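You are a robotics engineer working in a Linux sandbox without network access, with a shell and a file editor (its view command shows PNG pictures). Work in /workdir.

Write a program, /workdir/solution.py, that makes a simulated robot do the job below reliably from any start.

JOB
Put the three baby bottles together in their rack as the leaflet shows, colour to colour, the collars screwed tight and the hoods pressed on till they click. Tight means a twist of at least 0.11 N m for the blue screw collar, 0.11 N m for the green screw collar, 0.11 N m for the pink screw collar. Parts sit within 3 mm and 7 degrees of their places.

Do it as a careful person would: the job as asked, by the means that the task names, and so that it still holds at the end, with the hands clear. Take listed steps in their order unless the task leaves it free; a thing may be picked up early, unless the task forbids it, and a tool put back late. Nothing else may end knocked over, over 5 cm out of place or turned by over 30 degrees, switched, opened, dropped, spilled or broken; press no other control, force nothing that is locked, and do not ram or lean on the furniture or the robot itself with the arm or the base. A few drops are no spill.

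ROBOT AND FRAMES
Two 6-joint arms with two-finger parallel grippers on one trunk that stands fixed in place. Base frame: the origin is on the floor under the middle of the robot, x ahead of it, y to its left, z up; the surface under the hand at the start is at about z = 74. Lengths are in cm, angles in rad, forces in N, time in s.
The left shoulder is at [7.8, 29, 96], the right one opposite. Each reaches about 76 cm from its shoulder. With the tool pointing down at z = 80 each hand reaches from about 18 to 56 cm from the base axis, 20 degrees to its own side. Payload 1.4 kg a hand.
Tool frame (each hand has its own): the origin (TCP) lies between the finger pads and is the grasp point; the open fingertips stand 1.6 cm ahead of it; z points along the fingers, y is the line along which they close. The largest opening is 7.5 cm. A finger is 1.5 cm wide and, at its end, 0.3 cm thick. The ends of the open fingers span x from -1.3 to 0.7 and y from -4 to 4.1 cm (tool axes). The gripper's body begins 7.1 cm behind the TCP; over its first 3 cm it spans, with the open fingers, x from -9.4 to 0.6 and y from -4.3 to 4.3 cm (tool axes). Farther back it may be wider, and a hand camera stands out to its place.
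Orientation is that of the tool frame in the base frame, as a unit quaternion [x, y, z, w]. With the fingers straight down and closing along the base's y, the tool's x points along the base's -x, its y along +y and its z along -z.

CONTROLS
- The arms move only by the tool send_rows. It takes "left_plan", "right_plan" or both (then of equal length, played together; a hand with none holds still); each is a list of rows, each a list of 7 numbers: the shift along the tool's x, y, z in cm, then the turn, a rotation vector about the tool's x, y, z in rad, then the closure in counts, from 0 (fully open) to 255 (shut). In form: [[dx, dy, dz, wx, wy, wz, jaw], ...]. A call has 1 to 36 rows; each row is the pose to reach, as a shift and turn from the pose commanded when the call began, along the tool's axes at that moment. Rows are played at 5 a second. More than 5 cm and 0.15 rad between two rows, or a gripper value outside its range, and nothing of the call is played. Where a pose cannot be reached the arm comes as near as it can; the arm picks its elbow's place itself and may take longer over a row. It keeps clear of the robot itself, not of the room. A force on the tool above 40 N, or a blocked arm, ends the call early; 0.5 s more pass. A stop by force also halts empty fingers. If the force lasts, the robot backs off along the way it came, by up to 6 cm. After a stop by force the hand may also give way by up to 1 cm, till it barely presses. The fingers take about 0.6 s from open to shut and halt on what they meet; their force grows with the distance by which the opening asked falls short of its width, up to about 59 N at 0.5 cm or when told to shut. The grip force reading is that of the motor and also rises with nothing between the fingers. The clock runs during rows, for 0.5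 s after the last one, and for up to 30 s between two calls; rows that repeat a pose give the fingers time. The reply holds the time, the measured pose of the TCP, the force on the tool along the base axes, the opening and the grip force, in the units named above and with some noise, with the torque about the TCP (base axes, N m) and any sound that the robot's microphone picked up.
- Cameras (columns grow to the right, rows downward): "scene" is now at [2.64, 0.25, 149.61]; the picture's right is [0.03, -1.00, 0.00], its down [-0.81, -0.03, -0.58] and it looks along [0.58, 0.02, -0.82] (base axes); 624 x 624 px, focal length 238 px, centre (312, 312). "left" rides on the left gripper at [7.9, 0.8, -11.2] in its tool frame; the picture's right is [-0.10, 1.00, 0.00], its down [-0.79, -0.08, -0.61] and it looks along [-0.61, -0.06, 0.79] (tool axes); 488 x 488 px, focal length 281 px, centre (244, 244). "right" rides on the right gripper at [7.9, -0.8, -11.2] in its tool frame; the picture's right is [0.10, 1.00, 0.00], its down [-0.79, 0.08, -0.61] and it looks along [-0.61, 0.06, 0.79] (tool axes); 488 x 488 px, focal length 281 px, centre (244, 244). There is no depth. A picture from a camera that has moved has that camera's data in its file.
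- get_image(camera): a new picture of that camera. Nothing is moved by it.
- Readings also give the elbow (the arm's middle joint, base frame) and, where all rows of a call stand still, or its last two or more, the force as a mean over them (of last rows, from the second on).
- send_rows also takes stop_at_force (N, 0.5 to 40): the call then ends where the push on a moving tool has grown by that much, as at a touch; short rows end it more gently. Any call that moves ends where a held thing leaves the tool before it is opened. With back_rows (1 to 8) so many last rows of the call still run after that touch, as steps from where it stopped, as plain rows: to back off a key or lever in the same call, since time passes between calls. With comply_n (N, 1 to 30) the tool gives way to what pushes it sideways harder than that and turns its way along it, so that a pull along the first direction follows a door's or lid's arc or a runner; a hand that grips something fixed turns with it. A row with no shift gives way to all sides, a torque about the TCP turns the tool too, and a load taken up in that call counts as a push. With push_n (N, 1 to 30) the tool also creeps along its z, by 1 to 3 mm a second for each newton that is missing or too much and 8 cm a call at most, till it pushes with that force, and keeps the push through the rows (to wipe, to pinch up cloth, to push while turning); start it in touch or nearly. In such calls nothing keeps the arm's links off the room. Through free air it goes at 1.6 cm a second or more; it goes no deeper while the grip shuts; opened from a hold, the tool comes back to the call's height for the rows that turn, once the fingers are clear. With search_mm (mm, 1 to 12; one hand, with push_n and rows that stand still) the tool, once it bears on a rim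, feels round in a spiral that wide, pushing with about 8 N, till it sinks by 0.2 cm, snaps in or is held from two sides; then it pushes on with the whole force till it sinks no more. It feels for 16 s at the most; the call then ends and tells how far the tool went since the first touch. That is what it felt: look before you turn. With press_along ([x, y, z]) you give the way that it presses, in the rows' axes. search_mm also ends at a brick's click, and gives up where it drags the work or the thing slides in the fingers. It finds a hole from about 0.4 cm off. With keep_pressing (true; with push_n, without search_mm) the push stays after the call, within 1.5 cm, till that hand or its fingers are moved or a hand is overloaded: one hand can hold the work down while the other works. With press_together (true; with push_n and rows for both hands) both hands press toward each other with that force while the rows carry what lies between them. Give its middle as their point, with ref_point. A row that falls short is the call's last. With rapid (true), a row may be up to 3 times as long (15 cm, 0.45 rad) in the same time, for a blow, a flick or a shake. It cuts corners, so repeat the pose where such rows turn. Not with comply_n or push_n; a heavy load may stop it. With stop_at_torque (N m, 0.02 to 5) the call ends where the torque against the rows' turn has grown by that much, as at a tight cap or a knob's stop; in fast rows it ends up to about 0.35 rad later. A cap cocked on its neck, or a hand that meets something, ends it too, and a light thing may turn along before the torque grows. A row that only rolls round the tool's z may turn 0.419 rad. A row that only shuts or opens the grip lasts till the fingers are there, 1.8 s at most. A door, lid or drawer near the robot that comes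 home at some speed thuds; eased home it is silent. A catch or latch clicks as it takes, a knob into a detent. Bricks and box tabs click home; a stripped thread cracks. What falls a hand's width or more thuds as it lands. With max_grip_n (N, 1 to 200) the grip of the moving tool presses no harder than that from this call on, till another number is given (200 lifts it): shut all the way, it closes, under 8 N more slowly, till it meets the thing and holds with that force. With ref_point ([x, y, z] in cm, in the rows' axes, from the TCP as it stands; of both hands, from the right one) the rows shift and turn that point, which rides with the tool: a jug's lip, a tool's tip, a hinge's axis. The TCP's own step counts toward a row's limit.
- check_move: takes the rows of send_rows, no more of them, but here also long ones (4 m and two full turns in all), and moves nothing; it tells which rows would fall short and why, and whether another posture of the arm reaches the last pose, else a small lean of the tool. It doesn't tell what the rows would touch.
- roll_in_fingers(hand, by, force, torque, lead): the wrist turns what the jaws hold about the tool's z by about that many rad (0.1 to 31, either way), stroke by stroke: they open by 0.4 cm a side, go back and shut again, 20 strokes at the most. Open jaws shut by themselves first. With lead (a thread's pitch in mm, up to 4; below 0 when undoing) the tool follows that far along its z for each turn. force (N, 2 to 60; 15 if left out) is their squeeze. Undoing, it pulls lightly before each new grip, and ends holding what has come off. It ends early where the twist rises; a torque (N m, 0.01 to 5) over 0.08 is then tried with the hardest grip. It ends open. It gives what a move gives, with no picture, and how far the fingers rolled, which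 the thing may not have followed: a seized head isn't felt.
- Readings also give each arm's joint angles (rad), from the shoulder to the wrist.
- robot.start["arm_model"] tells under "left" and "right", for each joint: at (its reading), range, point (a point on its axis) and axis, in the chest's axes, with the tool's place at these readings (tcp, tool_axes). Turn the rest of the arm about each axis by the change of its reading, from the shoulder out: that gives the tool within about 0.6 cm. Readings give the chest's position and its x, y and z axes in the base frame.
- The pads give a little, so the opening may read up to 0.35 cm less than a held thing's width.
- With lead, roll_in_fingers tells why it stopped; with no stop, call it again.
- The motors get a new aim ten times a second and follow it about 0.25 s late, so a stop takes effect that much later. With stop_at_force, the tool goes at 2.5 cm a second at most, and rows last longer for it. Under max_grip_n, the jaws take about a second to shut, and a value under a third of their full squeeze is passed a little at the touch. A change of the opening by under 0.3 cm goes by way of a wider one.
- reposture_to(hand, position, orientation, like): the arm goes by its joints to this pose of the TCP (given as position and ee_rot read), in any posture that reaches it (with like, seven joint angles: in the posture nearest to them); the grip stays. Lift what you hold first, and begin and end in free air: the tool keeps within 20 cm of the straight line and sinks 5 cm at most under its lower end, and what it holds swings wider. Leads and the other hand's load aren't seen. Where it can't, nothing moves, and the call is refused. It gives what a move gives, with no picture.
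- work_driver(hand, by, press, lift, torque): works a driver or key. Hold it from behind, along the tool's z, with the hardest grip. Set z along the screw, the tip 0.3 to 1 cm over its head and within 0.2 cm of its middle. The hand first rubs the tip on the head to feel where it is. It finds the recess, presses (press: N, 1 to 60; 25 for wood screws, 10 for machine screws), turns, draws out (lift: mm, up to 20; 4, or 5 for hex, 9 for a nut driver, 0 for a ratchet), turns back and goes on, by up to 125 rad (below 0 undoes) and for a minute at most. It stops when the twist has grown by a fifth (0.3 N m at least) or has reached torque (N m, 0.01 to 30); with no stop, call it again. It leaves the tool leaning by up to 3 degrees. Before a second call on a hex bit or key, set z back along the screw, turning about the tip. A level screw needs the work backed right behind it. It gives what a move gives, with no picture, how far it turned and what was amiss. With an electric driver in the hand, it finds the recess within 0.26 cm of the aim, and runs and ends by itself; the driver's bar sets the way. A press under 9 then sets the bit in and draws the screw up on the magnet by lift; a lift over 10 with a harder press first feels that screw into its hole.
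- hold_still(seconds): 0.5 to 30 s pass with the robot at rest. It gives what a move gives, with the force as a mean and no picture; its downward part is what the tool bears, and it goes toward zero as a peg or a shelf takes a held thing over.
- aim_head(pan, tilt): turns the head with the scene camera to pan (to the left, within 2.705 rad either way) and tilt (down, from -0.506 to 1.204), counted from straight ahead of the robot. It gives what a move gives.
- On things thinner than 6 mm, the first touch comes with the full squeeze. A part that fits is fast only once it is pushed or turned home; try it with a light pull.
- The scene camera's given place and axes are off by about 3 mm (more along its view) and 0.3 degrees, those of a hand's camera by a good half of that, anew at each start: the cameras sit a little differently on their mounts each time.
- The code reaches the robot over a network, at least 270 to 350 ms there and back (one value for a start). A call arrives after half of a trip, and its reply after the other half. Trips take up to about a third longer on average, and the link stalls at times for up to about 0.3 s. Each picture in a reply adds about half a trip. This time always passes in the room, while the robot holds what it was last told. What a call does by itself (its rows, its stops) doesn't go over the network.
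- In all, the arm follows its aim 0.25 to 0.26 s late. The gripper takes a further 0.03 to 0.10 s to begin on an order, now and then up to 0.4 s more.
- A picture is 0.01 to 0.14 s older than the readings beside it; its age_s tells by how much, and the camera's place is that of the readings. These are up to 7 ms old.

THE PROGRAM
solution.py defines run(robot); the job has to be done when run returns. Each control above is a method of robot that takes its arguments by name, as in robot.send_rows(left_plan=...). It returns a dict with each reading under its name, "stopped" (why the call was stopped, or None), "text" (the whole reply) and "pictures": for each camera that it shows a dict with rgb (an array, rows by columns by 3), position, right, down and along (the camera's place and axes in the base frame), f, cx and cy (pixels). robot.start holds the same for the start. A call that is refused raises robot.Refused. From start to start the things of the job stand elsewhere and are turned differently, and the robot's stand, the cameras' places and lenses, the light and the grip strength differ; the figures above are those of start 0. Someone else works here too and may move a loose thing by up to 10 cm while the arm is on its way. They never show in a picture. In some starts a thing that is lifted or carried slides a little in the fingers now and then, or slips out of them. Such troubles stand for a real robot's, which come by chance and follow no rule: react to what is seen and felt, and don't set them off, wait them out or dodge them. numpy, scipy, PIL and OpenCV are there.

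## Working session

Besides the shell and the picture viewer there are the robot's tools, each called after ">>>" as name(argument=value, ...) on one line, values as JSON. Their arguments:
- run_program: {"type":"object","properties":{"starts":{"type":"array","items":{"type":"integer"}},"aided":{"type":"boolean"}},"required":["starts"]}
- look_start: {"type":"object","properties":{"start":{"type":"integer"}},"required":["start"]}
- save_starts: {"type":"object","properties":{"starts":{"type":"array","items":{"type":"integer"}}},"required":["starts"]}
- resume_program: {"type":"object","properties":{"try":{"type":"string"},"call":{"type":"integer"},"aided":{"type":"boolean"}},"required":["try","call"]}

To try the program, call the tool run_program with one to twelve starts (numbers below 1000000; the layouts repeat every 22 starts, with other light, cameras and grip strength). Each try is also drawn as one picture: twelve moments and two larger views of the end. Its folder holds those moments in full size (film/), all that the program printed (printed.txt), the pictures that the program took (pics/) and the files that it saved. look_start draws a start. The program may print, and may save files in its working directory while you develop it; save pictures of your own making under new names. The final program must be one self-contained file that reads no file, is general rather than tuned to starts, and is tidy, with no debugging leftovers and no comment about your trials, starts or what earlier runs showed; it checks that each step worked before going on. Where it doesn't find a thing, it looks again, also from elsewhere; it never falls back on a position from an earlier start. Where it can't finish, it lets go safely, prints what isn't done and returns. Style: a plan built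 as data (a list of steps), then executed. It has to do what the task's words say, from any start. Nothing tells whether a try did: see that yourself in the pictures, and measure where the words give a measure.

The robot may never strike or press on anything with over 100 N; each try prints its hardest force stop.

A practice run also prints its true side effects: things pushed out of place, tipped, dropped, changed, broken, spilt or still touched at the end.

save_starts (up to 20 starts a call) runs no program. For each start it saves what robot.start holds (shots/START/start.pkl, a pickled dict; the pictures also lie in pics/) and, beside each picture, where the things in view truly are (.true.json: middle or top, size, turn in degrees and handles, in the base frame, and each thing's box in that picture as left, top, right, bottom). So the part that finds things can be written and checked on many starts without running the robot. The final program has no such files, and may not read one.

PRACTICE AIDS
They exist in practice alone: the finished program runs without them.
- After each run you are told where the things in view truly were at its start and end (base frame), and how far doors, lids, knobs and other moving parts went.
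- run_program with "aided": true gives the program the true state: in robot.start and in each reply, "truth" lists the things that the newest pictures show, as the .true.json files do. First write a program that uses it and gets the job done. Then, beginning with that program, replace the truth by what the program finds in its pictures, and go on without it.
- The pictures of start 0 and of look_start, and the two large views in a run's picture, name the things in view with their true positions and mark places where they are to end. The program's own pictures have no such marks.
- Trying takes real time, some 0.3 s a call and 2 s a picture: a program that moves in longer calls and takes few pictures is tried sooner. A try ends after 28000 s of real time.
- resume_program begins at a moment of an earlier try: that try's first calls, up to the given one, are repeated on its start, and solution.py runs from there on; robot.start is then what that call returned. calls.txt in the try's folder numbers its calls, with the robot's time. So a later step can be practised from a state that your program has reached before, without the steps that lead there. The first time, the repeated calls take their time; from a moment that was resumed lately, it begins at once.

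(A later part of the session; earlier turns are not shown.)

```bash
cd /workdir && cat src/45_find.py src/50_arm.py
```

```text
# ---------------------------------------------------------------------------
# Finding the furniture and the loose parts in pictures.
# ---------------------------------------------------------------------------

RING_PITCH, POST_PITCH = 9.3, 9.5

# The ways in which a part can rest: the tilt of its axis (degrees) and how unlikely that is.
STANCES = {
    "bottle": [(0, 0), (90, 0.02), (180, 0.05)],
    "tube": [(78.5, 0), (180, 0.05)],
    "insert": [(0, 0), (180, 0.01), (85, 0.04)],
    "teat": [(0, 0), (106, 0.04)],
    "collar": [(0, 0), (180, 0.04), (90, 0.04)],
    "hood": [(0, 0), (180, 0.04), (90, 0.05)],
}


def find_flat(view, thing, around, span):
    """Put a piece of furniture where, within span of a point, the picture shows it best."""
    thing.local = shift(around)
    for blur, step, turn in ((2.5, 1.0, 0.1), (1.3, 0.4, 0.03), (0.7, 0.15, 0.01)):
        points, tangents, tints = view.outline(thing, spacing=3)
        normals = view.normals(apply(thing.local, points), tangents @ axes(thing.local).T)[1]
        steps = np.arange(-span, span + 1e-6, step)
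        poses = displaced(thing.local, grid(steps, steps, [0], [0], [0], [-turn, 0, turn]))
        scores = np.concatenate([view.agreement(view.project(apply(part, points)), normals, tints, blur).mean(1)
                                 for part in np.array_split(poses, 1 + len(poses) // 400)])
        thing.local, span = poses[scores.argmax()], 2 * step
    return scores.max()


def floor_under(points, furniture):
    """The height of the table, or of the board or plate on it, under each point."""
    floor = np.full(points.shape[:-1], TABLE)
    for thing in furniture:
        inside = (abs(apply(inv(thing.local), points)[..., :2]) < thing.shape.half[:2]).all(-1)
        floor[inside] = TABLE + thing.shape.height
    return floor


def rested(shape, poses, furniture):
    """The poses, raised or lowered till the shape just touches the floor."""
    points = apply(poses, np.vstack([shape.rims, shape.skin]))
    return shift(0, 0, (floor_under(points, furniture) - points[..., 2]).max(-1)) @ poses


def stance_poses(kind):
    """Every resting attitude of a part, with its ball at the origin, and how unlikely each is."""
    rows = np.array([(heading, rad(tilt), odds) for tilt, odds in STANCES[kind]
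                     for heading in np.linspace(0, 2 * np.pi, 24 if 0 < tilt < 180 else 1, endpoint=False)])
    return rot(2, rows[:, 0]) @ rot(1, rows[:, 1]) @ shift(0, 0, -SHAPES[kind].ball[0]), rows[:, 2]


class Finder:
    """Looks for loose parts in a few pictures; known things hide what lies behind them."""

    def __init__(self, views, furniture, known, spots):
        self.views, self.furniture, self.known = views, furniture, list(known)
        self.spots = spots + UP * (floor_under(spots, furniture) - spots[:, 2])[:, None]
        self.random = np.random.default_rng(0)

    def blobs(self, thing, height):
        """How much a ball of the thing's tint seems to float at this height over each spot."""
        centres, tints = self.spots + height * UP, thing.pieces[0].tints
        tint = tints[BAND if thing.shape.band else BODY].astype("f4")
        turns = np.linspace(0, 2 * np.pi, 12, endpoint=False)
        normals = np.stack([np.cos(turns), np.sin(turns)], 1)
        total, weights = np.zeros(len(centres)), np.full(len(centres), 2.0)
        for view in self.views:
            shown = np.flatnonzero(view.shows(centres))
            if len(shown):
                scale, pixels = view.scale(centres[shown]), view.project(centres[shown])[:, None]
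                rim = thing.shape.ball[1] * scale[:, None, None] * normals
                like = likeness(norm(view.blurred(2.5)[1] - tint), tint).astype("f4")
                filled = sum(share * view.sample(like, pixels + part * rim) for part, share in ((0.45, 0.35), (0.8, 0.35), (1.4, -0.7)))
                rimmed = view.agreement(pixels + rim, normals, tints[BODY], view.blur_for(centres[shown].mean(0), 0.2 * thing.shape.ball[1]))
                total[shown] += np.minimum(scale, 8) * (filled + rimmed).mean(1)
                weights[shown] += np.minimum(scale, 8)
        return total / weights

    def witnesses(self, point):
        """The pictures that show a point best."""
        around = point + grid([-2, 2], [-2, 2], [0])
        worth = [(view.shows(around) & ~view.hidden(around, self.known)).mean() ** 2 * min(view.scale(point), 10) for view in self.views]
        return [self.views[k] for k in np.argsort(worth)[::-1][:3] if worth[k] > 0.2 * max(worth)]

    def scores(self, thing, poses, views, length, slide=0):
        """The mean agreement of the thing's edges at each of some poses close to its own."""
        total, count = np.zeros(len(poses)), 12.0
        for view in views:
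            points, tangents, tints = view.outline(thing, self.known, 3.0 if length < 0.3 else 4.5)
            if len(points):
                normals = view.normals(apply(thing.local, points), tangents @ axes(thing.local).T)[1]
                slides = grid(*[np.arange(-slide, slide + 1)] * 2) * 0.08 * view.scale(thing.middle())
                pixels = view.project(apply(poses, points)) + slides[:, None, None]
                weights = np.where(tints.any(1), 1, 0.5)
                total += (view.agreement(pixels, normals, tints, view.blur_for(thing.middle(), length)) @ weights).max(0)
                count += weights.sum()
        return total / count

    def polish(self, thing, views):
        """Shift and tilt a thing on the floor till it fits best; it prefers to lie low."""
        centre = shift(0, 0, thing.shape.ball[0])
        for size, length in ((1, 0.35), (0.6, 0.35), (0.5, 0.18), (0.25, 0.18)):
            moves = self.random.normal(size=(90, 6)) * size * [0.4, 0.4, 0, 0.12, 0.12, 0.1] * np.minimum(np.arange(90), 1)[:, None]
            moves[::2, 3:5] = 0
            poses = rested(thing.shape, displaced(thing.local @ centre, moves) @ inv(centre), self.furniture)
            thing.local = poses[(self.scores(thing, poses, views, length) - 0.12 * pos(poses @ centre)[:, 2]).argmax()]
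        return self.scores(thing, thing.local[None], views, 0.15, slide=3)[0]

    def taken(self, points, radius):
        """Whether a ball of this radius at each point would sit in a known thing."""
        taken = np.zeros(points.shape[:-1], bool)
        for thing in self.known:
            for piece in thing.pieces:
                if isinstance(piece.shape, Lathe):
                    height, size = piece.shape.ball or (2.0, piece.shape.radius)
                    taken |= norm(points - pos(thing.pose() @ piece.offset @ shift(0, 0, height))) < 0.7 * (size + radius)
        return taken

    def best_at(self, kind, colour, centres):
        """The best fit of a part whose ball is about over the centre given for each of its stances, with its score."""
        views, trials = self.witnesses(centres.mean(0) + 2 * UP), []
        for attitude, odds, centre in zip(*stance_poses(kind), centres):
            thing = Thing(kind, rested(SHAPES[kind], shift(centre) @ attitude, self.furniture), colour)
            poses = shift(grid(*[np.arange(-2, 3) * 0.2 * thing.shape.ball[1]] * 2, [0])) @ thing.local
            scores = self.scores(thing, poses, views, 0.35)
            thing.local = poses[scores.argmax()]
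            trials.append((scores.max() - odds, odds, thing))
        trials = sorted(trials, key=lambda trial: -trial[0])[:4]
        return max(((self.polish(thing, views) - odds, thing) for score, odds, thing in trials if score >= trials[0][0] - 0.08),
                   key=lambda trial: trial[0])

    def find(self, kind, colour, count=1, least=0.36):
        """Up to count parts of one sort."""
        probe, trials = Thing(kind, np.eye(4), colour), []
        heights = np.round(-apply(stance_poses(kind)[0], probe.shape.rims)[..., 2].min(1) * 2) / 2
        maps = {height: self.blobs(probe, height) * ~self.taken(self.spots + height * UP, probe.shape.ball[1]) for height in set(heights)}
        best = np.max(list(maps.values()), 0)
        for _ in range(6 + 4 * count):
            if best.max() < 0.05 or sum(score > 0.58 for score, _ in trials) >= count:
                break
            near = np.flatnonzero(norm((self.spots - self.spots[best.argmax()])[:, :2]) < 2.5)
            best[near] = 0
            score, thing = self.best_at(kind, colour, self.spots[[near[maps[height][near].argmax()] for height in heights]])
            ball = thing.point(thing.shape.ball[0])
            rivals = [trial for trial in trials if norm(trial[1].point(thing.shape.ball[0]) - ball) < 1.5 * thing.shape.ball[1]
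                      or norm(trial[1].middle() - thing.middle()) < 2]
            thing.score = score
            if score > max([least] + [rival for rival, _ in rivals]) and not self.taken(ball, thing.shape.ball[1]):
                trials = [trial for trial in trials if trial not in rivals] + [(score, thing)]
        trials.sort(key=lambda trial: -trial[0])
        self.trials = getattr(self, "trials", []) + trials
        self.known += [thing for _, thing in trials[:count]]
        return [thing for _, thing in trials[:count]]
# ---------------------------------------------------------------------------
# An arm: where its tool truly is, and how to move it in spite of its friction.
# ---------------------------------------------------------------------------

ERROR_SPREAD = np.r_[rad([0.7, 4, 5, 5, 1.0, 3.5]), [0.2] * 15, [0.15] * 3, [rad(0.5)] * 3]
STIFFNESS = np.array([72, 72, 72, 17.5, 9, 9.0])
OPEN = 7.5
SUBSETS = grid(*[(0, 1)] * 6)


class Arm:
    def __init__(self, robot, name, side):
        self.robot, self.name, self.side = robot, name, side
        self.base = np.array([6.0, 30.0 * side, 96.0])
        self.error = np.zeros(len(ERROR_SPREAD))
        self.mount = Mount()
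        self.held = None
        self.jaw = 0
        self.read(robot.start)
        self.seen_at = self.q
        self.command = self.q
        self.heading, self.extra_lead = np.zeros(6), np.zeros((2, 6))
        self.spheres = np.vstack([HAND_SPHERES, [8.6, 0.8 * side, -12, 2.0]])

    def read(self, reply):
        pose = shift(reply[self.name + "_position"])
        pose[:3, :3] = Rotation.from_quat(reply[self.name + "_ee_rot"]).as_matrix()
        self.q = backward(self.base, pose)[0]
        self.width = reply[self.name + "_grip_width"]
        self.force = np.array(reply[self.name + "_wrist_force"])
        self.torque = np.array(reply[self.name + "_wrist_torque"])

    # The tool's true pose follows from offsets of the joints, a smooth field and a local rest.

    def error_prior(self):
        """The offsets of the joints mostly turn the tool: in the usual posture they shift it little."""
        cov = np.diag(ERROR_SPREAD ** 2)
        link = np.pad(jacobian(self.base, np.array([0, 0.3, 1.75, 1.05, 0, 0]))[:3], ((0, 0), (0, len(cov) - 6)))
        return cov - cov @ link.T @ np.linalg.solve(link @ cov @ link.T + 0.4 ** 2 * np.eye(3), link @ cov)

    def field(self, q):
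        M = np.zeros(q.shape[:-1] + (6, len(ERROR_SPREAD) - 6))
        terms = [1 + 0 * q[..., 0], q[..., 0] + 0.3 * self.side, 2 * (q[..., 1:4].sum(-1) - 2.6), q[..., 4], q[..., 2] - 1.4]
        M[..., :3, :-6] = np.concatenate([axes(rot(2, q[..., 0])) * term[..., None, None] for term in terms], -1)
        M[..., -6:] = np.eye(6)
        return M

    def error_map(self, q):
        return np.concatenate([jacobian(self.base, q + self.error[:6]), self.field(q)], -1)

    def nudge(self, d):
        self.error = self.error + d

    def age(self, estimate):
        """The local rest holds only near the posture where it was seen."""
        moved = difference(forward(self.base, self.seen_at), forward(self.base, self.q))
        keep = np.ones(len(self.error))
        keep[-6:] = np.exp(-(0.3 + norm(moved[:3]) + 20 * norm(moved[3:])) / 25)
        self.error = self.error * keep
        estimate.loosen(self, ERROR_SPREAD * np.sqrt(1 - keep ** 2), keep)
        self.seen_at = self.q

    def tool(self, q=None):
        q = self.q if q is None else q
        return displaced(forward(self.base, q + self.error[:6]), self.field(q) @ self.error[6:])

    def solve(self, T):
        """The joint readings at which the tool truly is at T, and their margin."""
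        q, margin = backward(self.base, T)
        for _ in range(2):
            q, margin = backward(self.base, displaced(T, -self.field(q) @ self.error[6:]))
            q = q - self.error[:6]
        return q, np.minimum(margin, slack(q))

    def links(self, q):
        """Spheres along the upper arm, the forearm and the wrist."""
        joints = skeleton(self.base, q + self.error[:6])
        spots = [(0, 0.6, 4.5), (0, 0.8, 4.5), (0, 1, 6.5), (1, 0.2, 6.5), (1, 0.4, 5.5), (1, 0.6, 5), (1, 0.8, 4.5), (1, 1, 5), (2, 0.6, 4.5), (2, 1, 4)]
        return np.stack([joints[..., k, :] * (1 - t) + joints[..., k + 1, :] * t for k, t, _ in spots], -2), np.array([r for *_, r in spots])

    def send(self, commands, jaws=None, **options):
        """Play commanded joint angles; returns the robot's last reply."""
        jaws = [self.jaw] * len(commands) if jaws is None else jaws
        rows, last = [], self.command
        for q, jaw in zip(np.clip(commands, JOINT_LOW + [0, 0, 0.3, 0, 0, 0], JOINT_HIGH), jaws):
            step = difference(forward(self.base, last), forward(self.base, q))
            pieces = int(max(norm(step[:3]) / 4.6, norm(step[3:]) / 0.14)) + 1
            rows += [(last + (q - last) * k / pieces, jaw) for k in range(1, pieces + 1)]
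            last = q
        for start in range(0, len(rows), 36):
            joints, jaws = zip(*rows[start:start + 36])
            steps = inv(forward(self.base, self.command)) @ forward(self.base, np.array(joints))
            plan = np.c_[pos(steps), turn_vector(axes(steps)), jaws].tolist()
            reply = self.robot.send_rows(**{self.name + "_plan": plan}, **options)
            self.read(reply)
            self.command, self.jaw = joints[-1], jaws[-1]
            if reply["stopped"]:
                self.command, self.heading = self.q, np.zeros(6)
                break
        return reply

    def lead(self, q, heading):
        """How far ahead of each joint its command has to be for it to slide that way (0: to stay put)."""
        reach = norm(skeleton(0, q)[:, :2])
        friction = np.array([5.6, max(14, 0.68 * reach[2]), 17, 12.5 + 0.8 * abs(reach[3] - reach[2]), 11 + 6 * abs(q[4]), 13.3])
        sag = np.array([0, -2.5, -4, 0.5, 0, 0])
        back, ahead = self.extra_lead
        return (sag + heading * friction) / 1000 + (back * (1 - heading) + ahead * (1 + heading)) / 2

    def load(self, q, force):
        """How far beyond q the command has to lie for the TCP to push with this force."""
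        return np.asarray(force) @ jacobian(self.base, q + self.error[:6])[..., :3, :] / 100 / STIFFNESS

    def follow(self, path, load=0.0, jaws=None, rest=1, free=True, **options):
        """Move so that the readings follow path, and learn what lead the joints turned out to need."""
        before, last, commands = self.q, self.q, []
        if abs(path[-1] - before).max() > 0.25:
            self.extra_lead *= 0.6
        driven = np.zeros(6, bool)
        for q in path:
            moving = abs(q - last) > 0.0004
            self.heading, last, driven = np.where(moving, np.sign(q - last), self.heading), np.where(moving, q, last), driven | moving
            commands.append(q + self.lead(q, self.heading * np.where(driven, 1, 0.4)))
        commands = list(np.array(commands) + load)
        reply = self.send(commands + commands[-1:] * rest, None if jaws is None else list(jaws) + list(jaws[-1:]) * rest, **options)
        if free and not reply["stopped"]:
            gain = 0.8 if abs(path[-1] - before).max() < 0.25 else 0.3
            self.extra_lead[(self.heading > 0).astype(int), np.arange(6)] += gain * driven * np.clip(path[-1] - self.q, -0.015, 0.015)
            self.extra_lead = np.clip(self.extra_lead, -0.025, 0.025)
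        return reply

    def joint_path(self, waypoints, speed=1.0):
        """Rows through joint waypoints, easing in and out."""
        waypoints = np.vstack([self.q, waypoints])
        dense = np.vstack([np.linspace(a, b, 12, endpoint=False) for a, b in zip(waypoints[:-1], waypoints[1:])] + [waypoints[-1:]])
        poses = forward(self.base, dense)
        steps = difference(poses[:-1], poses[1:])
        length = np.r_[0, np.cumsum(np.maximum(norm(steps[:, :3]) / 4.2, norm(steps[:, 3:]) / 0.125) / speed + 1e-6)]
        pace = np.ones(int(length[-1]) + 2)
        pace[[0, -1]] = 0.5
        marks = np.cumsum(pace) / pace.sum() * length[-1]
        return np.stack([np.interp(marks, length, column) for column in dense.T], 1)

    def straight(self, goal, step=1.0):
        """Joint readings along the straight way from the tool's pose to goal, slowing down at the end."""
        start = self.tool()
        d = difference(start, goal)
        pace = np.r_[np.ones(int(max(norm(d[:3]) / step, norm(d[3:]) / 0.1)) + 1), 0.55, 0.2]
        path, margin = self.solve(displaced(start, d * (np.cumsum(pace) / pace.sum())[:, None]))
        if margin.min() < 0:
            raise Trouble("the way is out of reach")
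        return path

    def settle(self, goal, tolerance=0.08, height=0.15, tries=4, point=(0, 0, 0), free=True):
        """Creep up on goal with as few joints, and as few reversals, as will bring a point of the tool there."""
        weights = 1 / np.array([tolerance, tolerance, height, rad(2), rad(2), rad(5)])
        for _ in range(tries):
            here = self.tool() @ shift(point)
            miss = weights * difference(here, goal @ shift(point))
            if norm(miss) < 1:
                break
            J = weights[:, None] * difference(here, self.tool(self.q + 1e-4 * np.eye(6)) @ shift(point)).T / 1e-4
            parts = J * SUBSETS[:, None]
            moves = np.linalg.solve(np.swapaxes(parts, 1, 2) @ parts + 300 * np.eye(6), (miss @ parts)[..., None])[..., 0]
            scatter = np.array([1, 1.6, 1.6, 1.6, 1.5, 1.5]) / 1000 * SUBSETS * np.where(moves * self.heading > 0, 1, 1.7)
            cost = norm(miss - moves @ J.T) ** 2 + scatter ** 2 @ (J ** 2).sum(0)
            cost[slack(self.q + moves) < 0.02] = np.inf
            if not SUBSETS[cost.argmin()].any():
                break
            self.follow(self.q + moves[cost.argmin()] * np.array([[0.5], [0.85], [1]]), rest=0, free=free)
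        return difference(self.tool() @ shift(point), goal @ shift(point))

    def jaw_for(self, width):
        return float(np.clip(255 * (1 - (width - 0.05) / OPEN), 0, 255))

    def close(self, force):
        """Shut the fingers on whatever lies between them."""
        return self.send([self.command] * 2, [255] * 2, max_grip_n=force)

    def open(self, width):
        """Open the fingers where the hand stands; the robot then takes the measured pose for its command."""
        self.send([self.q])
        self.command = self.q
        self.heading = np.zeros(6)
        return self.send([self.command] * 2, [self.jaw_for(width)] * 2)
```

```bash
cd /workdir && cat src/60_world.py src/70_handling.py devhook.py build.py
```

```text
# ---------------------------------------------------------------------------
# The world: the things, the room round them and ways that keep clear of both.
# ---------------------------------------------------------------------------

PLATFORM = Thing("platform", shift(3.5, 0, 60), pieces=[Piece(Slab(25, 88, 30))])
ON_TABLE = np.array([1, 1, 0.02, 0.003, 0.003, 0.02])
FAR = 4.0


class World:
    def __init__(self, robot):
        self.robot = robot
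        self.estimate = Estimate()
        self.arms = [Arm(robot, "left", 1), Arm(robot, "right", -1)]
        self.head = Mount()
        self.things, self.room, self.walls = [], [PLATFORM], []
        self.random = np.random.default_rng(0)
        self.estimate.reset(self.head, np.r_[0.3, 0.3, 0.4, rad([0.3] * 3)])
        for arm in self.arms:
            self.estimate.reset(arm, arm.error_prior())
            self.estimate.reset(arm.mount, np.r_[[0.15] * 3, rad([0.17] * 3)])

    def add(self, thing, spread):
        self.things.append(thing)
        self.estimate.reset(thing, spread)
        return thing

    def furnish(self, view):
        """Find the rack and the two boards, and fence off the leaflet and the side wall."""
        rings = [Piece(RING, (0, (1 - k) * RING_PITCH, 0), colour) for k, colour in enumerate(COLOURS)]
        rack = Thing("rack", np.eye(4), pieces=[Piece(PLATE)] + rings)
        if find_flat(view, rack, [48, 0, TABLE], 26) < 0.2:
            raise Trouble("the rack is not to be seen")
        self.rack = self.add(rack, 0.3 * ON_TABLE)
        self.furniture = [rack]
        for side in (1, -1):
            posts = [Piece(POST, (k * POST_PITCH, 0, 0)) for k in (-1, 0, 1) if side > 0]
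            board = Thing("board", np.eye(4), pieces=[Piece(BOARD, body="board")] + posts)
            if find_flat(view, board, pos(rack.local) + [0, 30 * side, 0], 10) > 0.2:
                self.furniture.append(self.add(board, 0.3 * ON_TABLE))
        fit = Fit(view, self.things, self.estimate)
        fit.refine((2, 2))
        fit.commit()
        self.walls = [(np.array([0, -1.0, 0]), -rack.local[1, 3] - 63)]
        self.room.append(Thing("leaflet", shift(25, 0, 0) @ rack.local, pieces=[Piece(Slab(14, 46, 30))]))

    def other(self, arm):
        return self.arms[arm is self.arms[0]]

    def view(self, arm=None):
        name = arm.name if arm else "scene"
        picture = self.robot.get_image(camera=name)["pictures"][name]
        if arm:
            arm.age(self.estimate)
        return View(picture, arm.mount if arm else self.head, arm)

    def look(self, arm=None, loose=()):
        """Take a picture and correct the estimate by it; loose things are searched for on their own."""
        fit = Fit(self.view(arm), self.things, self.estimate)
        if arm:
            fit.find_hand()
        fit.refine((4, 3), leave_out=loose)
        for thing in loose:
            fit.find_thing(thing)
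        fit.refine((3, 3))
        fit.trace()
        fit.refine((2, 2), least=0.3)
        fit.commit()
        return fit

    def clearances(self, arm, q, width, held=None, ignore=()):
        """Gaps (cm) at the postures q, one column for each obstacle near; held are points in the tool's frame."""
        fingers = finger_points(FINGER_POINTS, width)
        hand = np.vstack([fingers, arm.spheres[:, :3]] + ([] if held is None else [held]))
        centres, sizes = arm.links(q)
        points = np.concatenate([apply(arm.tool(q), hand), centres], 1)
        radii = np.r_[np.zeros(len(fingers)), arm.spheres[:, 3], np.zeros(len(hand) - len(fingers) - len(arm.spheres)), sizes]
        gaps = [(points[..., 2] - TABLE - radii).min(1)]
        gaps += [(points @ normal - offset - radii).min(1) for normal, offset in self.walls]
        low, high = points.min((0, 1)), points.max((0, 1))
        for thing in self.things + self.room:
            if thing.holder or thing in ignore:
                continue
            gap = np.full(len(q), FAR)
            for piece in thing.pieces:
                shape, pose = piece.shape, thing.pose() @ piece.offset
                middle = apply(pose, shape.middle[None])[0]
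                box = (abs(axes(pose)) @ shape.half if isinstance(shape, Slab) else shape.reach) + FAR
                if (middle + box + 6.5 > low).all() and (middle - box - 6.5 < high).all():
                    which, point = np.nonzero(abs(points[..., 2] - middle[2]) - radii < np.max(box * UP))
                    near = (abs(points[which, point] - middle) - radii[point, None] < box).all(1)
                    which, point = which[near], point[near]
                    np.minimum.at(gap, which, shape.distance(apply(inv(pose), points[which, point])) - radii[point])
            if gap.min() < FAR:
                gaps.append(gap)
        return np.minimum(np.stack(gaps, 1), FAR)

    def apart(self, arm, q):
        """The gap between an arm at the postures q and the other arm."""
        def bulk(arm, q):
            centres, sizes = arm.links(q)
            hand = apply(forward(arm.base, q), np.array([[0, 0, -1], [-4.4, 0, -7], [-4.4, 0, -14], [7, 0, -12]]))
            return np.concatenate([centres, hand], -2), np.r_[sizes, 5, 7, 4, 3.5]

        (mine, r), (theirs, s) = bulk(arm, q), bulk(self.other(arm), self.other(arm).q)
        return (norm(mine[:, :, None] - theirs) - r[:, None] - s).min((1, 2))

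    def route(self, arm, goal, width):
        """Joint waypoints to goal that keep the arm and what it holds clear of everything."""
        held = apply(arm.held.local, arm.held.shape.skin) if arm.held else None
        ends = self.clearances(arm, np.array([arm.q, goal]), width, held).min(1)

        def shortfall(way):
            way = np.vstack([arm.q, way])
            counts = [int(abs((b - a) * [60, 50, 45, 25, 20, 12]).sum() / 2.5) + 2 for a, b in zip(way[:-1], way[1:])]
            q = np.vstack([np.linspace(a, b, n) for a, b, n in zip(way[:-1], way[1:], counts)])
            tcp = pos(forward(arm.base, q))
            needed = np.minimum(2.5, np.minimum(ends[0] + 0.2 * norm(tcp - tcp[0]), ends[1] + 0.2 * norm(tcp - tcp[-1])) - 0.25)
            gaps = np.minimum(self.clearances(arm, q, width, held).min(1), self.apart(arm, q) - 1)
            return max((needed - gaps).max(), 0)

        def raised(q, height):
            lifted, margin = arm.solve(shift(0, 0, height) @ arm.tool(q))
            return lifted if margin > 0.05 else q - height / 55 * np.array([0, 1, 0, 0, 0, 0])

        ways = [[goal]]
        for a, b in sorted(grid([0, 4, 8, 13, 19], [0, 4, 8, 13, 19]).tolist(), key=sum)[1:]:
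            ways.append([raised(arm.q, a)] * (a > 0) + [raised(goal, b)] * (b > 0) + [goal])
        for _ in range(40):
            a, b = raised(arm.q, self.random.uniform(3, 15)), raised(goal, self.random.uniform(3, 15))
            via = (a + b) / 2 + self.random.normal(size=6) * [0.15, 0.3, 0.3, 0.3, 0.3, 0.5] - [0, 0.25, 0, 0, 0, 0]
            ways.append([a, np.clip(via, JOINT_LOW + [0, 0.1, 0.6, 0.1, 0.1, 0.1], JOINT_HIGH - 0.1), b, goal])
        tried = []
        for way in ways:
            tried.append(shortfall(way))
            if tried[-1] == 0:
                return way
        if min(tried) > 0.7:
            raise Trouble("no free way was found")
        return ways[int(np.argmin(tried))]

    def travel(self, arm, goal, width=None, speed=1.0):
        """Go to a posture (or a pose of the tool) by a free way, the fingers opening to width meanwhile."""
        if goal.ndim == 2:
            goal, margin = arm.solve(goal)
            if margin < 0:
                raise Trouble("the place is out of reach")
        path = arm.joint_path(self.route(arm, goal, max(arm.width, width or 0)), speed)
        jaws = None if width is None else [arm.jaw] * (len(path) // 3) + [arm.jaw_for(width)] * (len(path) - len(path) // 3)
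        reply = arm.follow(path, jaws=jaws)
        if reply["stopped"]:
            raise Trouble(f"the {arm.name} arm was stopped: {reply['stopped']}")

    def park(self, arm):
        self.travel(arm, np.array([0.1 * arm.side, -0.45, 1.55, 1.35, 0, 0]))

    def attach(self, arm, thing, spread):
        thing.local, thing.holder, arm.held, thing.seat = inv(arm.tool()) @ thing.local, arm, thing, None
        self.estimate.reset(thing, spread)

    def detach(self, arm, spread):
        thing = arm.held
        thing.local, thing.holder, arm.held = thing.pose(), None, None
        self.estimate.reset(thing, spread)
# ---------------------------------------------------------------------------
# Choosing grasps.
# ---------------------------------------------------------------------------

# Where a part may be pinched: height on its axis, how far ahead of the TCP that point lies, the width there and a cost.
PINCHES = {
    "bottle": [(6.4, 0.3, 5.1, 0.0), (9.3, 0.7, 4.2, 0.4)],
    "tube": [(7.8, 0.5, 4.05, 0.0)],
    "insert": [(1.75, 1.05, 2.2, 0.0)],
    "teat": [(1.7, 0.8, 3.14, 0.0)],
    "collar": [(1.45, 0.7, 5.1, 0.0)],
    "hood": [(2.4, 0.4, 4.95, 0.0)],
}
SPINS = rad(np.arange(0, 360, 7.5))


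class Hold:
    """The tool's pose on a part, but for a spin about the part's axis."""

    def __init__(self, pose, width, cost=0.0):
        self.pose, self.width, self.cost = pose, width, cost
        self.opening = min(OPEN, width + 1.8)


def holds_for(kind, leans):
    return [Hold(shift(0, 0, height) @ rot(1, np.pi - rad(lean)) @ shift(0, 0, -ahead), width, cost)
            for height, ahead, width, cost in PINCHES[kind] for lean in leans]


def rate(world, arm, tools, opening, lifts, ignore=()):
    """What it costs to come straight down on each of these tool poses; infinite where it cannot be done."""
    q, margin = arm.solve(shift(0, 0, np.array(lifts))[:, None] @ tools)
    margin = margin.min(0)
    cost = np.full(len(tools), np.inf)
    able = np.flatnonzero((margin > 0.05) & (tools[:, 2, 2] < 0.3))
    if len(able):
        gaps = world.clearances(arm, q[:, able].reshape(-1, 6), opening, ignore=ignore).reshape(len(lifts), len(able), -1).min(0)
        tilt = np.arccos(-tools[able, 2, 2])
        cost[able] = (3 * (np.maximum(1.2 - gaps, 0) ** 2).sum(1) + 60 * np.maximum(0.25 - margin[able], 0) ** 2 + 0.5 * tilt ** 2
                      + 0.1 * (q[0, able, 4:] ** 2).sum(1) + np.where(gaps.min(1) < 0.12, np.inf, 0))
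    return cost
# ---- development hook ----
import pickle, os, time as _time
np.set_printoptions(precision=2, suppress=True, linewidth=200)
import sys as _sys, types as _types
_S = _types.ModuleType('S'); _sys.modules['S'] = _S
for _n, _v in list(globals().items()):
    if isinstance(_v, type) and _v.__module__ == __name__:
        _v.__module__ = 'S'; setattr(_S, _n, _v)
LOG = open('log.txt', 'a', buffering=1)
def log(*a): print(*a, file=LOG)
class Rec:
    def __init__(s, r, n=0): s.r = r; s.start = r.start; s.Refused = r.Refused; s.n = n; s.t = 0; s.truth = None; s.f = open('calls.pkl', 'ab')
    def __getattr__(s, k):
        def call(**a):
            r = getattr(s.r, k)(**a); s.n += 1; s.t = r.get('time', s.t)
            if r.get('truth') and k == 'get_image': s.truth = r['truth']
            extra = [l for l in r['text'].split('\n') if not l.startswith(('left_', 'right_', 'time', 'chest', 'head', 'left joints', 'right joints', 'taken'))]
            if extra or r.get('stopped'): log(f'  #{s.n} t={s.t} !!', r.get('stopped') or '', *extra)
            s.last = r
            return r
        return call
def snapshot(obj, name):
    class P(pickle.Pickler):
        def persistent_id(s, o):
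            if isinstance(o, Rec): return 'robot'
            for k, v in _shared().items():
                if o is v: return k
    with open(name, 'wb') as f: P(f).dump(obj)
def _shared(): return dict(SHAPES, RING=RING, POST=POST, PLATE=PLATE, BOARD=BOARD)
def restore(name, robot=None):
    class U(pickle.Unpickler):
        def persistent_load(s, k): return robot if k == 'robot' else _shared()[k]
    return U(open(name, 'rb')).load()
def overlay(fit, sc=2):
    v = fit.view; im = cv2.resize(np.ascontiguousarray(v.rgb[..., ::-1]), None, fx=sc, fy=sc, interpolation=cv2.INTER_CUBIC)
    for t in fit.things:
        P = fit.edges(t)[0]
        if len(P):
            col = (0, 0, 255) if fit.support.get(t, 0) < .5 else (0, 255, 255)
            for a, b in (v.project(P) + .5) * sc:
                if 0 <= a < im.shape[1] - 1 and 0 <= b < im.shape[0] - 1: im[int(b):int(b) + 2, int(a):int(a) + 2] = col
    return im
_follow = Arm.follow
def follow(s, path, load=0.0, *a, **k):
    q0, sag = s.q, s.extra_lead.copy(); r = _follow(s, path, load, *a, **k)
    pickle.dump(dict(n=s.robot.n, arm=s.name, q0=q0, path=np.array(path), cmd=s.command, q=s.q, sag=sag, heading=s.heading, load=load, F=s.force, T=s.torque, held=str(s.held)), s.robot.f); s.robot.f.flush()
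    d = difference(s.tool(path[-1]), s.tool())
    log(f'  #{s.robot.n} t={s.robot.t} {s.name[0]} {len(path)}r at', pos(s.tool()), 'miss', d[:3], 'dq', np.round((s.q - path[-1]) * 1e3).astype(int), 'F', s.force, 'T', s.torque, 'w', s.width)
    return r
Arm.follow = follow
_view = World.view
def view(s, arm=None):
    v = _view(s, arm); os.makedirs('snap', exist_ok=True)
    tones, v.tones = v.tones, None; rgb, v.rgb = v.rgb, cv2.imencode('.png', v.rgb)[1]; cover, v.cover = v.cover, cv2.imencode('.png', v.cover)[1]
    snapshot((s, v, s.robot.truth), f'snap/{s.robot.n:04d}.pkl'); v.tones, v.rgb, v.cover = tones, rgb, cover
    return v
World.view = view
_commit = Fit.commit
def commit(s):
    _commit(s); w = s.view; rob = ROBOT[0]
    cv2.imwrite(f'snap/{rob.n:04d}.jpg', overlay(s))
    msg = ''
    if w.arm:
        d = w.arm.error_map(w.q) @ s.total[s.estimate.blocks[w.arm]]; msg = f'{w.arm.name[0]} dp {d[:3]} dw {np.degrees(d[3:]).round(1)}'
    moved = [f'{t}:{s.total[s.estimate.blocks[t]][:3]}/{np.degrees(norm(s.total[s.estimate.blocks[t]][3:])):.0f}d s{s.support.get(t, 0):.2f}' for t in s.things if t.holder or norm(s.total[s.estimate.blocks[t]][:3]) > .12]
    log(f'  #{rob.n} LOOK q={s.quality():.2f} n={sum(s.count.values())}', msg, *moved[:5])
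Fit.commit = commit
ROBOT = [None]
def kind_of(n): return 'hood' if 'hood' in n else n.split()[-1]
def true_pose(t):
    T = rot(2, rad(t['yaw'])) @ rot(0, rad(t['tilt'])) if t['tilt'] else np.eye(4)
    return shift(t['centre']) @ T @ shift(0, 0, -t['size'][2] / 2)
def tell(rob, thing):
    c = [t for t in rob.truth or [] if kind_of(t['name']) == thing.kind and norm(thing.middle() - t['centre']) < 4]
    for t in c: log('    TRUTH', t['name'], t['centre'], 'yaw', t['yaw'], 'tilt', t['tilt'], 'est-true', thing.middle() - t['centre'])
import glob,sys,os
src='\n\n'.join(open(f).read().strip()+'\n' for f in sorted(glob.glob('/workdir/'+os.environ.get('SRC','src')+'/[0-9]*.py')))
if 'SRC' not in os.environ: open('/workdir/S.py','w').write(src)
if len(sys.argv)>1:
    if sys.argv[1]=='final': open('/workdir/solution.py','w').write(src)
    else: open('/workdir/solution.py','w').write(src+'\n\n'+open('/workdir/devhook.py').read()+'\n\n'+open(sys.argv[1]).read())
```

```bash
cd /workdir; echo ------; cat tmp/x1.py; echo ------; cat tmp/x2.py; echo -----; cat replay.py; echo ----; cat tmp/det.py; cat tmp/detall.sh; echo ----; cat dev.py
```

```text
------
def furnish(w, v, x, y):
    ring=[(shift(0,k*RING_PITCH,0),RING) for k in (1,0,-1)]
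    w.rack=w.add(Thing('rack',shift(x,y,TABLE),pieces=[(np.eye(4),PLATE)]+ring),ON_TABLE*[.5,.5,1,1,1,1])
    w.boards=[w.add(Thing('board',shift(x-2.9,y+s*30.5,TABLE),pieces=[(np.eye(4),BOARD)]+[(shift(k*9.5,0,0),POST) for k in (-1,0,1) if s>0]),ON_TABLE*[1.5,1.5,1,1,1,1]) for s in (1,-1)]
    w.walls=[(np.array([0,-1.,0]),-(y+63))]
    w.room.append(Thing('leaflet',shift(x+25,y,TABLE),pieces=[(np.eye(4),Slab(14,46,30))]))
def begin(robot):
    rob=ROBOT[0]=Rec(robot);w=World(rob)
    for a in w.arms:w.park(a)
    rob.aim_head(pan=0,tilt=1.0)
    v=w.view();furnish(w,v,51.3,-2.2)
    for t in rob.truth:
        k=kind_of(t['name'])
        if k in SHAPES:w.add(Thing(k,true_pose(t),t['name'].split()[0] if k in('bottle','collar','hood') else None),np.r_[.1,.1,.05,[.02 if t['tilt'] else .003]*3])
    f=Fit(v,w.things,w.estimate)
    for t in [w.rack]+w.boards:f.find_thing(t)
    f.refine((3,2,2));f.commit()
    return rob,w
def near(w,kind,x,y): return min((t for t in w.things if t.kind==kind),key=lambda t:norm(t.middle()[:2]-[x,y]))
def choose(w,arm,thing,seat,leans,pinch=None):
    best=None
    for h in holds_for(thing.kind,leans):
        if pinch and abs(h.width-pinch)>.1:continue
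        a=rate(w,arm,thing.pose()@rot(2,SPINS)@h.pose,h.opening,(0,1.5,3,6))
        if np.isinf(a.min()):continue
        b=rate(w,arm,seat@rot(2,SPINS)@h.pose,h.width+1.2,(0,2,4,7),ignore=[thing]) if seat is not None else np.zeros(1)
        c=a.min()+b.min()+h.cost
        if best is None or c<best[0]:best=c,h,SPINS[a.argmin()]
    log('choose',thing,best[0],'lean',np.degrees(np.arccos(-best[1].pose[2,2])).round(),'w',best[1].width,'spin',np.degrees(best[2]))
    return best[1:]
def up(T,z):return shift(0,0,z)@T
def pick(w,arm,thing,hold,spin,force=20):
    log('PICK',thing)
    goal=lambda:thing.pose()@rot(2,spin)@hold.pose
    top=apply(thing.pose(),thing.shape.surface())[:,2].max();rise=top+3.7-goal()[2,3]
    w.travel(arm,up(goal(),rise),hold.opening)
    w.estimate.loosen(thing,np.r_[.2,.2,.03,[.01]*3]);w.look(arm,[thing])
    arm.follow(arm.straight(up(goal(),rise-1.5)));pass;w.look(arm)
    arm.follow(arm.straight(goal()));w.look(arm);arm.settle(goal(),.15,.12)
    r=arm.close(force);log('gripped',arm.width,r[arm.name+'_grasp_force'])
    w.attach(arm,thing,np.r_[.15,.15,.15,[.04]*3]);
    arm.follow(arm.straight(up(arm.tool(),4)));w.look(arm,[thing]);tell(w.robot,thing)
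    log('inhand',pos(thing.local),thing.local[:3,2],'planned',pos(inv(hold.pose)),inv(hold.pose)[:3,2])
def place(w,arm,seat,entry,stop=0.,width=None,release=True):
    thing=arm.held;log('PLACE',thing);width=arm.width
    c=rate(w,arm,seat()@rot(2,SPINS)@inv(thing.local),width+1.2,(stop,2,4,entry+2.5));spin=SPINS[c.argmin()];log('cost',c.min())
    goal=lambda:seat()@rot(2,spin)@inv(thing.local)
    w.travel(arm,up(goal(),entry+2.5));w.estimate.loosen(thing,np.r_[.05,.05,.05,[.01]*3]);w.look(arm,[thing])
    arm.follow(arm.straight(up(goal(),entry+.5)));w.look(arm);arm.settle(up(goal(),entry+.4),point=pos(thing.local));w.look(arm);tell(w.robot,thing)
    arm.follow(arm.straight(up(goal(),stop),.4),free=False);w.look(arm);tell(w.robot,thing)
    if release:let_go(w,arm,seat)
    return goal
def let_go(w,arm,seat):
    thing=arm.held
    arm.open(arm.width+1.6);w.detach(arm,np.r_[.1,.1,.2,[.02]*3]);thing.local=seat()
    w.look(arm,[thing]);tell(w.robot,thing)
    arm.follow(arm.straight(up(arm.tool(),5)));w.look(arm);log('seated',thing,pos(thing.local),thing.local[:3,2],'seat',pos(seat()))
def mark(w,name): snapshot(w,name+'.pkl');log('MARK',name,w.robot.n);print('MARK',name,w.robot.n)

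def resume(robot,run_,name,n):
    rob=ROBOT[0]=Rec(robot,n);w=restore(f'/workdir/runs/{run_}/{name}.pkl',rob);return rob,w
def place_tube(w,arm,seat):
    thing=arm.held;log('PLACE',thing);width=arm.width
    c=rate(w,arm,seat()@rot(2,SPINS)@inv(thing.local),width+1.2,(1.2,2,4,10));spin=SPINS[c.argmin()];log('cost',c.min())
    goal=lambda:seat()@rot(2,spin)@inv(thing.local)
    back=-unit(goal()[:3,2]*[1,1,0])
    w.travel(arm,shift(back*7+UP*8)@goal());w.estimate.loosen(thing,np.r_[.05,.05,.05,[.01]*3]);w.look(arm,[thing]);tell(w.robot,thing)
    arm.follow(arm.straight(shift(back*5+UP*9.3)@goal(),2));arm.follow(arm.straight(up(goal(),9.1)));w.look(arm);tell(w.robot,thing)
    arm.settle(up(goal(),9.1),.3,.4,point=pos(thing.local))
    arm.follow(arm.straight(up(goal(),4)));w.look(arm);tell(w.robot,thing)
    arm.settle(up(goal(),4),.1,.4,point=pos(thing.local))
    arm.follow(arm.straight(up(goal(),1.1),.5),free=False);w.look(arm);tell(w.robot,thing)
    let_go(w,arm,seat)
def tr(rob,at=(51.2,-11.4)):
    log('    TR',*[f"{t['name'].split()[-1]} {t['centre']} {t['yaw']:.0f} {t['tilt']};" for t in rob.truth if norm(np.array(t['centre'][:2])-at)<3 and t['name'].split()[-1] not in('insert','tube')])
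def drag(w,arm,thing,edge,by=3.,F=2.5):
    out=unit((thing.middle()-arm.base)*[1,1,0])
    tip=lambda:pos(thing.pose())+UP*thing.shape.height+out*edge
    g=grid(rad(np.arange(-30,31,5)),rad(np.arange(50,80,4)),rad(np.arange(-100,101,20)))
    turns=rot(2,np.arctan2(out[1],out[0])+g[:,0])@rot(1,np.pi-g[:,1])@rot(2,g[:,2])
    low=apply(turns,finger_points(FINGER_POINTS[:5],0.));low=low[np.arange(len(g)),low[...,2].argmin(1)]*[0,0,1]+1.6*turns[:,:3,2]*[1,1,0]
    T=shift(tip()-low)@turns;q,m=arm.solve(T);ok=np.flatnonzero(m>0.02)
    gaps=w.clearances(arm,q[ok],0.,ignore=[thing]).min(1);own=thing.distance(apply(T[ok],finger_points(FINGER_POINTS[5:],0.))).min(1)
    c=-np.minimum(m[ok],.15)*10+3*np.maximum(1.2-gaps,0)**2+10*np.maximum(.05-own,0)+.1*abs(g[ok,2]);k=ok[c.argmin()];log('drag',np.degrees(g[k]),m[k],gaps[c.argmin()],own[c.argmin()],q[k])
    goal=lambda:shift(tip()-low[k])@turns[k]
    w.travel(arm,shift(UP*3-out*4)@goal(),0.);w.estimate.loosen(thing,np.r_[.2,.2,.03,[.01]*3]);w.look(arm,[thing]);tell(w.robot,thing)
    arm.follow(arm.straight(up(goal(),1)));w.look(arm);arm.settle(up(goal(),.8),.15,.3)
    arm.follow(arm.straight(goal(),.5),free=False);w.look(arm);tell(w.robot,thing)
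    g0=goal()
    for d in(0,1,2,3):
        p=arm.straight(shift(-out*by*d/3)@g0,.5);arm.follow(p,load=arm.load(p,-F*UP),free=False);w.view(arm);tell(w.robot,thing)
    arm.follow(arm.straight(shift(UP*3-out*3)@arm.tool()));thing.local=shift(-out*by*.7)@thing.local;w.estimate.loosen(thing,np.r_[1,1,.03,[.01]*3]);w.look(arm,[thing]);tell(w.robot,thing)
------
def find_furniture(w,v):
    field=v.edge_field(1.0)
    def best(things,span):
        P,T=[],[]
        for t in things:
            p,tt=v.outline(t,[],3.);P.append(apply(t.pose(),p));T.append(tt)
        P,T=np.vstack(P),np.vstack(T);n=v.normals(P,T)[1];g=np.arange(-span,span,.25);S=grid(g,g,[0])
        return S[np.concatenate([v.agreement(field,v.project(P+S[i:i+500,None]),n).mean(1) for i in range(0,len(S),500)]).argmax()]
    ring=[(shift(0,k*RING_PITCH,0),RING) for k in (1,0,-1)]
    s=best([Thing('rack',shift(47,-2,TABLE),pieces=[(np.eye(4),PLATE)]+ring)],17)
    furnish(w,v,47+s[0],-2+s[1])
    for b in w.boards:b.local=shift(best([b],3))@b.local
    f=Fit(v,w.things,w.estimate)
    for t in [w.rack]+w.boards:f.find_thing(t)
    f.refine((3,2,2));f.commit();log('rack',pos(w.rack.local),[pos(b.local)-pos(w.rack.local) for b in w.boards])
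def viewpoint(w,arm,target,far,lean=-20,turn=0):
    g=grid(rad(np.arange(-20,71,5)),rad(np.arange(-60,61,15)),far*np.array([.85,1,1.15]))
    out=target-arm.base
    T=rot(2,np.arctan2(out[1],out[0])+g[:,1])@rot(1,np.pi-g[:,0])
    optic=unit(np.array([-.3,-.03*arm.side,.95]))
    T=shift(target)@T@shift(-np.array([7.9,.8*arm.side,-11.2])-g[:,2:]*optic)
    q,m=arm.solve(T);cost=abs(g[:,0]-rad(lean))+.7*abs(g[:,1]-rad(turn))+2*abs(g[:,2]/far-1)
    ok=np.flatnonzero((m>.1)&(T[:,2,3]>TABLE+15));ok=ok[np.argsort(cost[ok])]
    for k in ok:
        if w.clearances(arm,q[k:k+1],OPEN).min()>3.5 and w.apart(arm,q[k:k+1])[0]>3:
            log('viewpoint',np.degrees(g[k,:2]),g[k,2],pos(T[k]));return q[k]
-----
from dev import *
class Stub:
    def __init__(s):
        s.start={}
        for h,y in(('left',14),('right',-14)):s.start.update({h+'_position':[30,y,99],h+'_ee_rot':[0,1,0,0],h+'_grip_width':7.5,h+'_wrist_force':[0,0,0],h+'_wrist_torque':[0,0,0]})
    def get_image(s,camera):return {'pictures':{camera:s.pic}}
def feed(w,d):
    G=d['G'];w.robot.pic=dict(rgb=cv2.imdecode(d['png'],1),position=G[:3,3],right=G[:3,0],down=G[:3,1],along=G[:3,2],f=d['f'],cx=d['c'][0],cy=d['c'][1])
    if d['cam']=='scene':return None
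    a=w.arms[d['cam']=='right'];a.q=d['q'];a.width=d['width'];return a
def draw(v,rgb,things,sc=2,arrows=False,hide=None):
    im=cv2.resize(np.ascontiguousarray(rgb[...,::-1]),None,fx=sc,fy=sc,interpolation=cv2.INTER_CUBIC)
    for t in things:
        P,T,C=v.outline(t,things if hide is None else hide)
        if not len(P):continue
        px,n=v.normals(apply(t.pose(),P),T@axes(t.pose()).T)
        for p,k,c in zip((px+.5)*sc,n,C):
            if arrows and c.any():cv2.line(im,tuple(p.astype(int)),tuple((p+6*k).astype(int)),(0,0,255))
            a,b=p.astype(int);im[b:b+2,a:a+2]=(0,255,255) if c.any() else (255,255,0)
    return im
----
from replay import *
import time
ALL=[(k,c) for k in('bottle','collar','hood') for c in COLOURS]+[(k,None) for k in('tube','insert','teat')]*3
def do(s,show=False):
    D,T=pickle.load(open(f'data/survey{s}.pkl','rb'));w=World(Stub());t0=time.time()
    feed(w,D[0]);views=[w.view()];w.furnish(views[0]);rgbs=[w.robot.pic['rgb']];qs=[]
    for d in D[1:]:
        f=w.look(feed(w,d));views.append(f.view);rgbs.append(w.robot.pic['rgb']);qs.append(f.quality())
    views[0].locate();t1=time.time();c=pos(w.rack.local)
    spots=c+grid(np.arange(-23,33,.6),np.arange(-62,62,.6),[0]);spots=spots[w.room[1].distance(spots+UP)>0]
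    F=Finder(views,w.furniture,w.things,spots);found=[x for k in('collar','hood','insert','bottle','teat','tube') for c_ in (COLOURS if k in('collar','hood','bottle') else [None]) for x in F.find(k,c_,1 if c_ else 3)];t2=time.time()
    msg=[];err=[]
    for t in T:
        k=kind_of(t['name']);P=true_pose(t);cand=[x for x in found if x.kind==k and (not x.colour or x.colour in t['name'])]
        x=min(cand,key=lambda x:norm(x.middle()-t['centre']),default=None)
        if x is None:msg.append(f"MISS {t['name']}{t['centre']}");continue
        e=norm(x.middle()-t['centre']);a=abs(np.degrees(angle_between(x.local[:3,2],UP))-t['tilt']);err.append((e,a))
        if e>1.2 or a>9:msg.append(f"{x}{np.round(t['centre']).astype(int)} e{e:.1f} a{a:.0f} t{t['tilt']} s{x.score:.2f}")
    for x in found:
        r=min(norm(x.middle()[:2]-[6,30]),norm(x.middle()[:2]-[6,-30]));tl=np.degrees(angle_between(x.local[:3,2],UP))
        if x.colour=='pink' and x.kind!='bottle' and (r>68 or tl>25):msg.append(f'[{x} r{r:.1f} t{tl:.0f}]')
    rej=max([(sc,str(x)) for sc,x in F.trials if x not in found and all(norm(x.middle()-y.middle())>4 for y in found)],default=(0,''))
    lo=min((x.score,str(x)) for x in found)
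    print(s,f'{t1-t0:.0f}+{t2-t1:.0f}s q{np.min(qs):.2f} n{len(found)} e{np.median(err,0).round(1)} lo {lo[0]:.2f} {lo[1]} rej {rej[0]:.2f} {rej[1]}','|',*msg,flush=True)
    if show:
        ims=[draw(v,r,w.things+found,1) for v,r in zip(views[1:],rgbs[1:])];ims=[im[:330] for im in ims]
        sc=cv2.resize(draw(views[0],rgbs[0],w.things+found,3)[600:1260,460:1436],(976,660))
        cv2.imwrite('tmp/m.png',np.vstack([np.hstack([sc,np.vstack(ims[:2])]),np.hstack(ims[2:5]),np.hstack(ims[5:8])]))
    return w,found,F
if __name__=='__main__':
    for s in sys.argv[1:]:do(int(s),len(sys.argv)==2)
python3 build.py; (python3 tmp/det.py $(seq 0 2 21) > tmp/a.txt 2>&1 & python3 tmp/det.py $(seq 1 2 21) > tmp/b.txt 2>&1; wait); cat tmp/a.txt tmp/b.txt
----
"""offline helpers"""
import sys; sys.path.insert(0,'/workdir')
import S, pickle, glob, os
from S import *
np.set_printoptions(precision=2, suppress=True, linewidth=200)
def _shared(): return dict(SHAPES, RING=RING, POST=POST, PLATE=PLATE, BOARD=BOARD)
def restore(name, robot=None):
    class U(pickle.Unpickler):
        def persistent_load(s, k): return robot if k == 'robot' else _shared()[k]
    return U(open(name, 'rb')).load()
def load(name):
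    w, v, truth = restore(name)
    v.rgb = cv2.imdecode(v.rgb, 1); v.cover = cv2.imdecode(v.cover, 0)
    r, g, b = np.moveaxis(np.log(cv2.GaussianBlur(v.rgb.astype("f4"), (0, 0), 0.6) + 12), -1, 0)
    v.tones = np.dstack([(r + g + b) / 3, 1.5 * (r - g), 1.2 * ((r + g) / 2 - b)])
    return w, v, truth
def side_view(v, pose, r=3.4, z0=-.5, z1=11.5, k=60):
    """picture resampled on the plane through the thing's axis, facing the camera"""
    eye = apply(inv(pose), v.eye[None])[0]; b = np.arctan2(eye[1], eye[0])
    Z, R = np.meshgrid(np.arange(z1, z0, -1 / k), np.arange(-r, r, 1 / k), indexing='ij')
    d = np.hypot(*eye[:2]); c = abs(R) / d
    a = b + np.sign(R) * np.arccos(c)
    P = np.stack([abs(R) * np.cos(a), abs(R) * np.sin(a), Z], -1)
    px = v.project(apply(pose, P.reshape(-1, 3))).reshape(R.shape + (2,)).astype('f4')
    im = cv2.remap(v.rgb[..., ::-1].copy(), px, None, cv2.INTER_CUBIC)
    for z in range(int(np.ceil(z0)), int(z1) + 1):
        y = int((z1 - z) * k); cv2.line(im, (0, y), (12, y), (0, 255, 255)); cv2.putText(im, str(z), (12, y + 4), 0, .4, (0, 255, 255))
    for x in range(-int(r), int(r) + 1):
        X = int((x + r) * k); cv2.line(im, (X, 0), (X, 12), (0, 255, 255))
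    return im
def kind_of(n): return 'hood' if 'hood' in n else n.split()[-1]
def true_pose(t):
    T = rot(2, rad(t['yaw'])) @ rot(0, rad(t['tilt'])) if t['tilt'] else np.eye(4)
    return shift(t['centre']) @ T @ shift(0, 0, -t['size'][2] / 2)
def survey_dir(s): return glob.glob(f'/workdir/runs/02[23]_start{s}')[0]
def truth_of(s):
    out = []
    for t in pickle.load(open(survey_dir(s) + '/truth.pkl', 'rb')):
        k = kind_of(t['name'])
        if k in SHAPES and not any(kind_of(o['name']) == k and norm(np.array(o['centre']) - t['centre']) < 1.5 for o in out): out.append(t)
    return out
```

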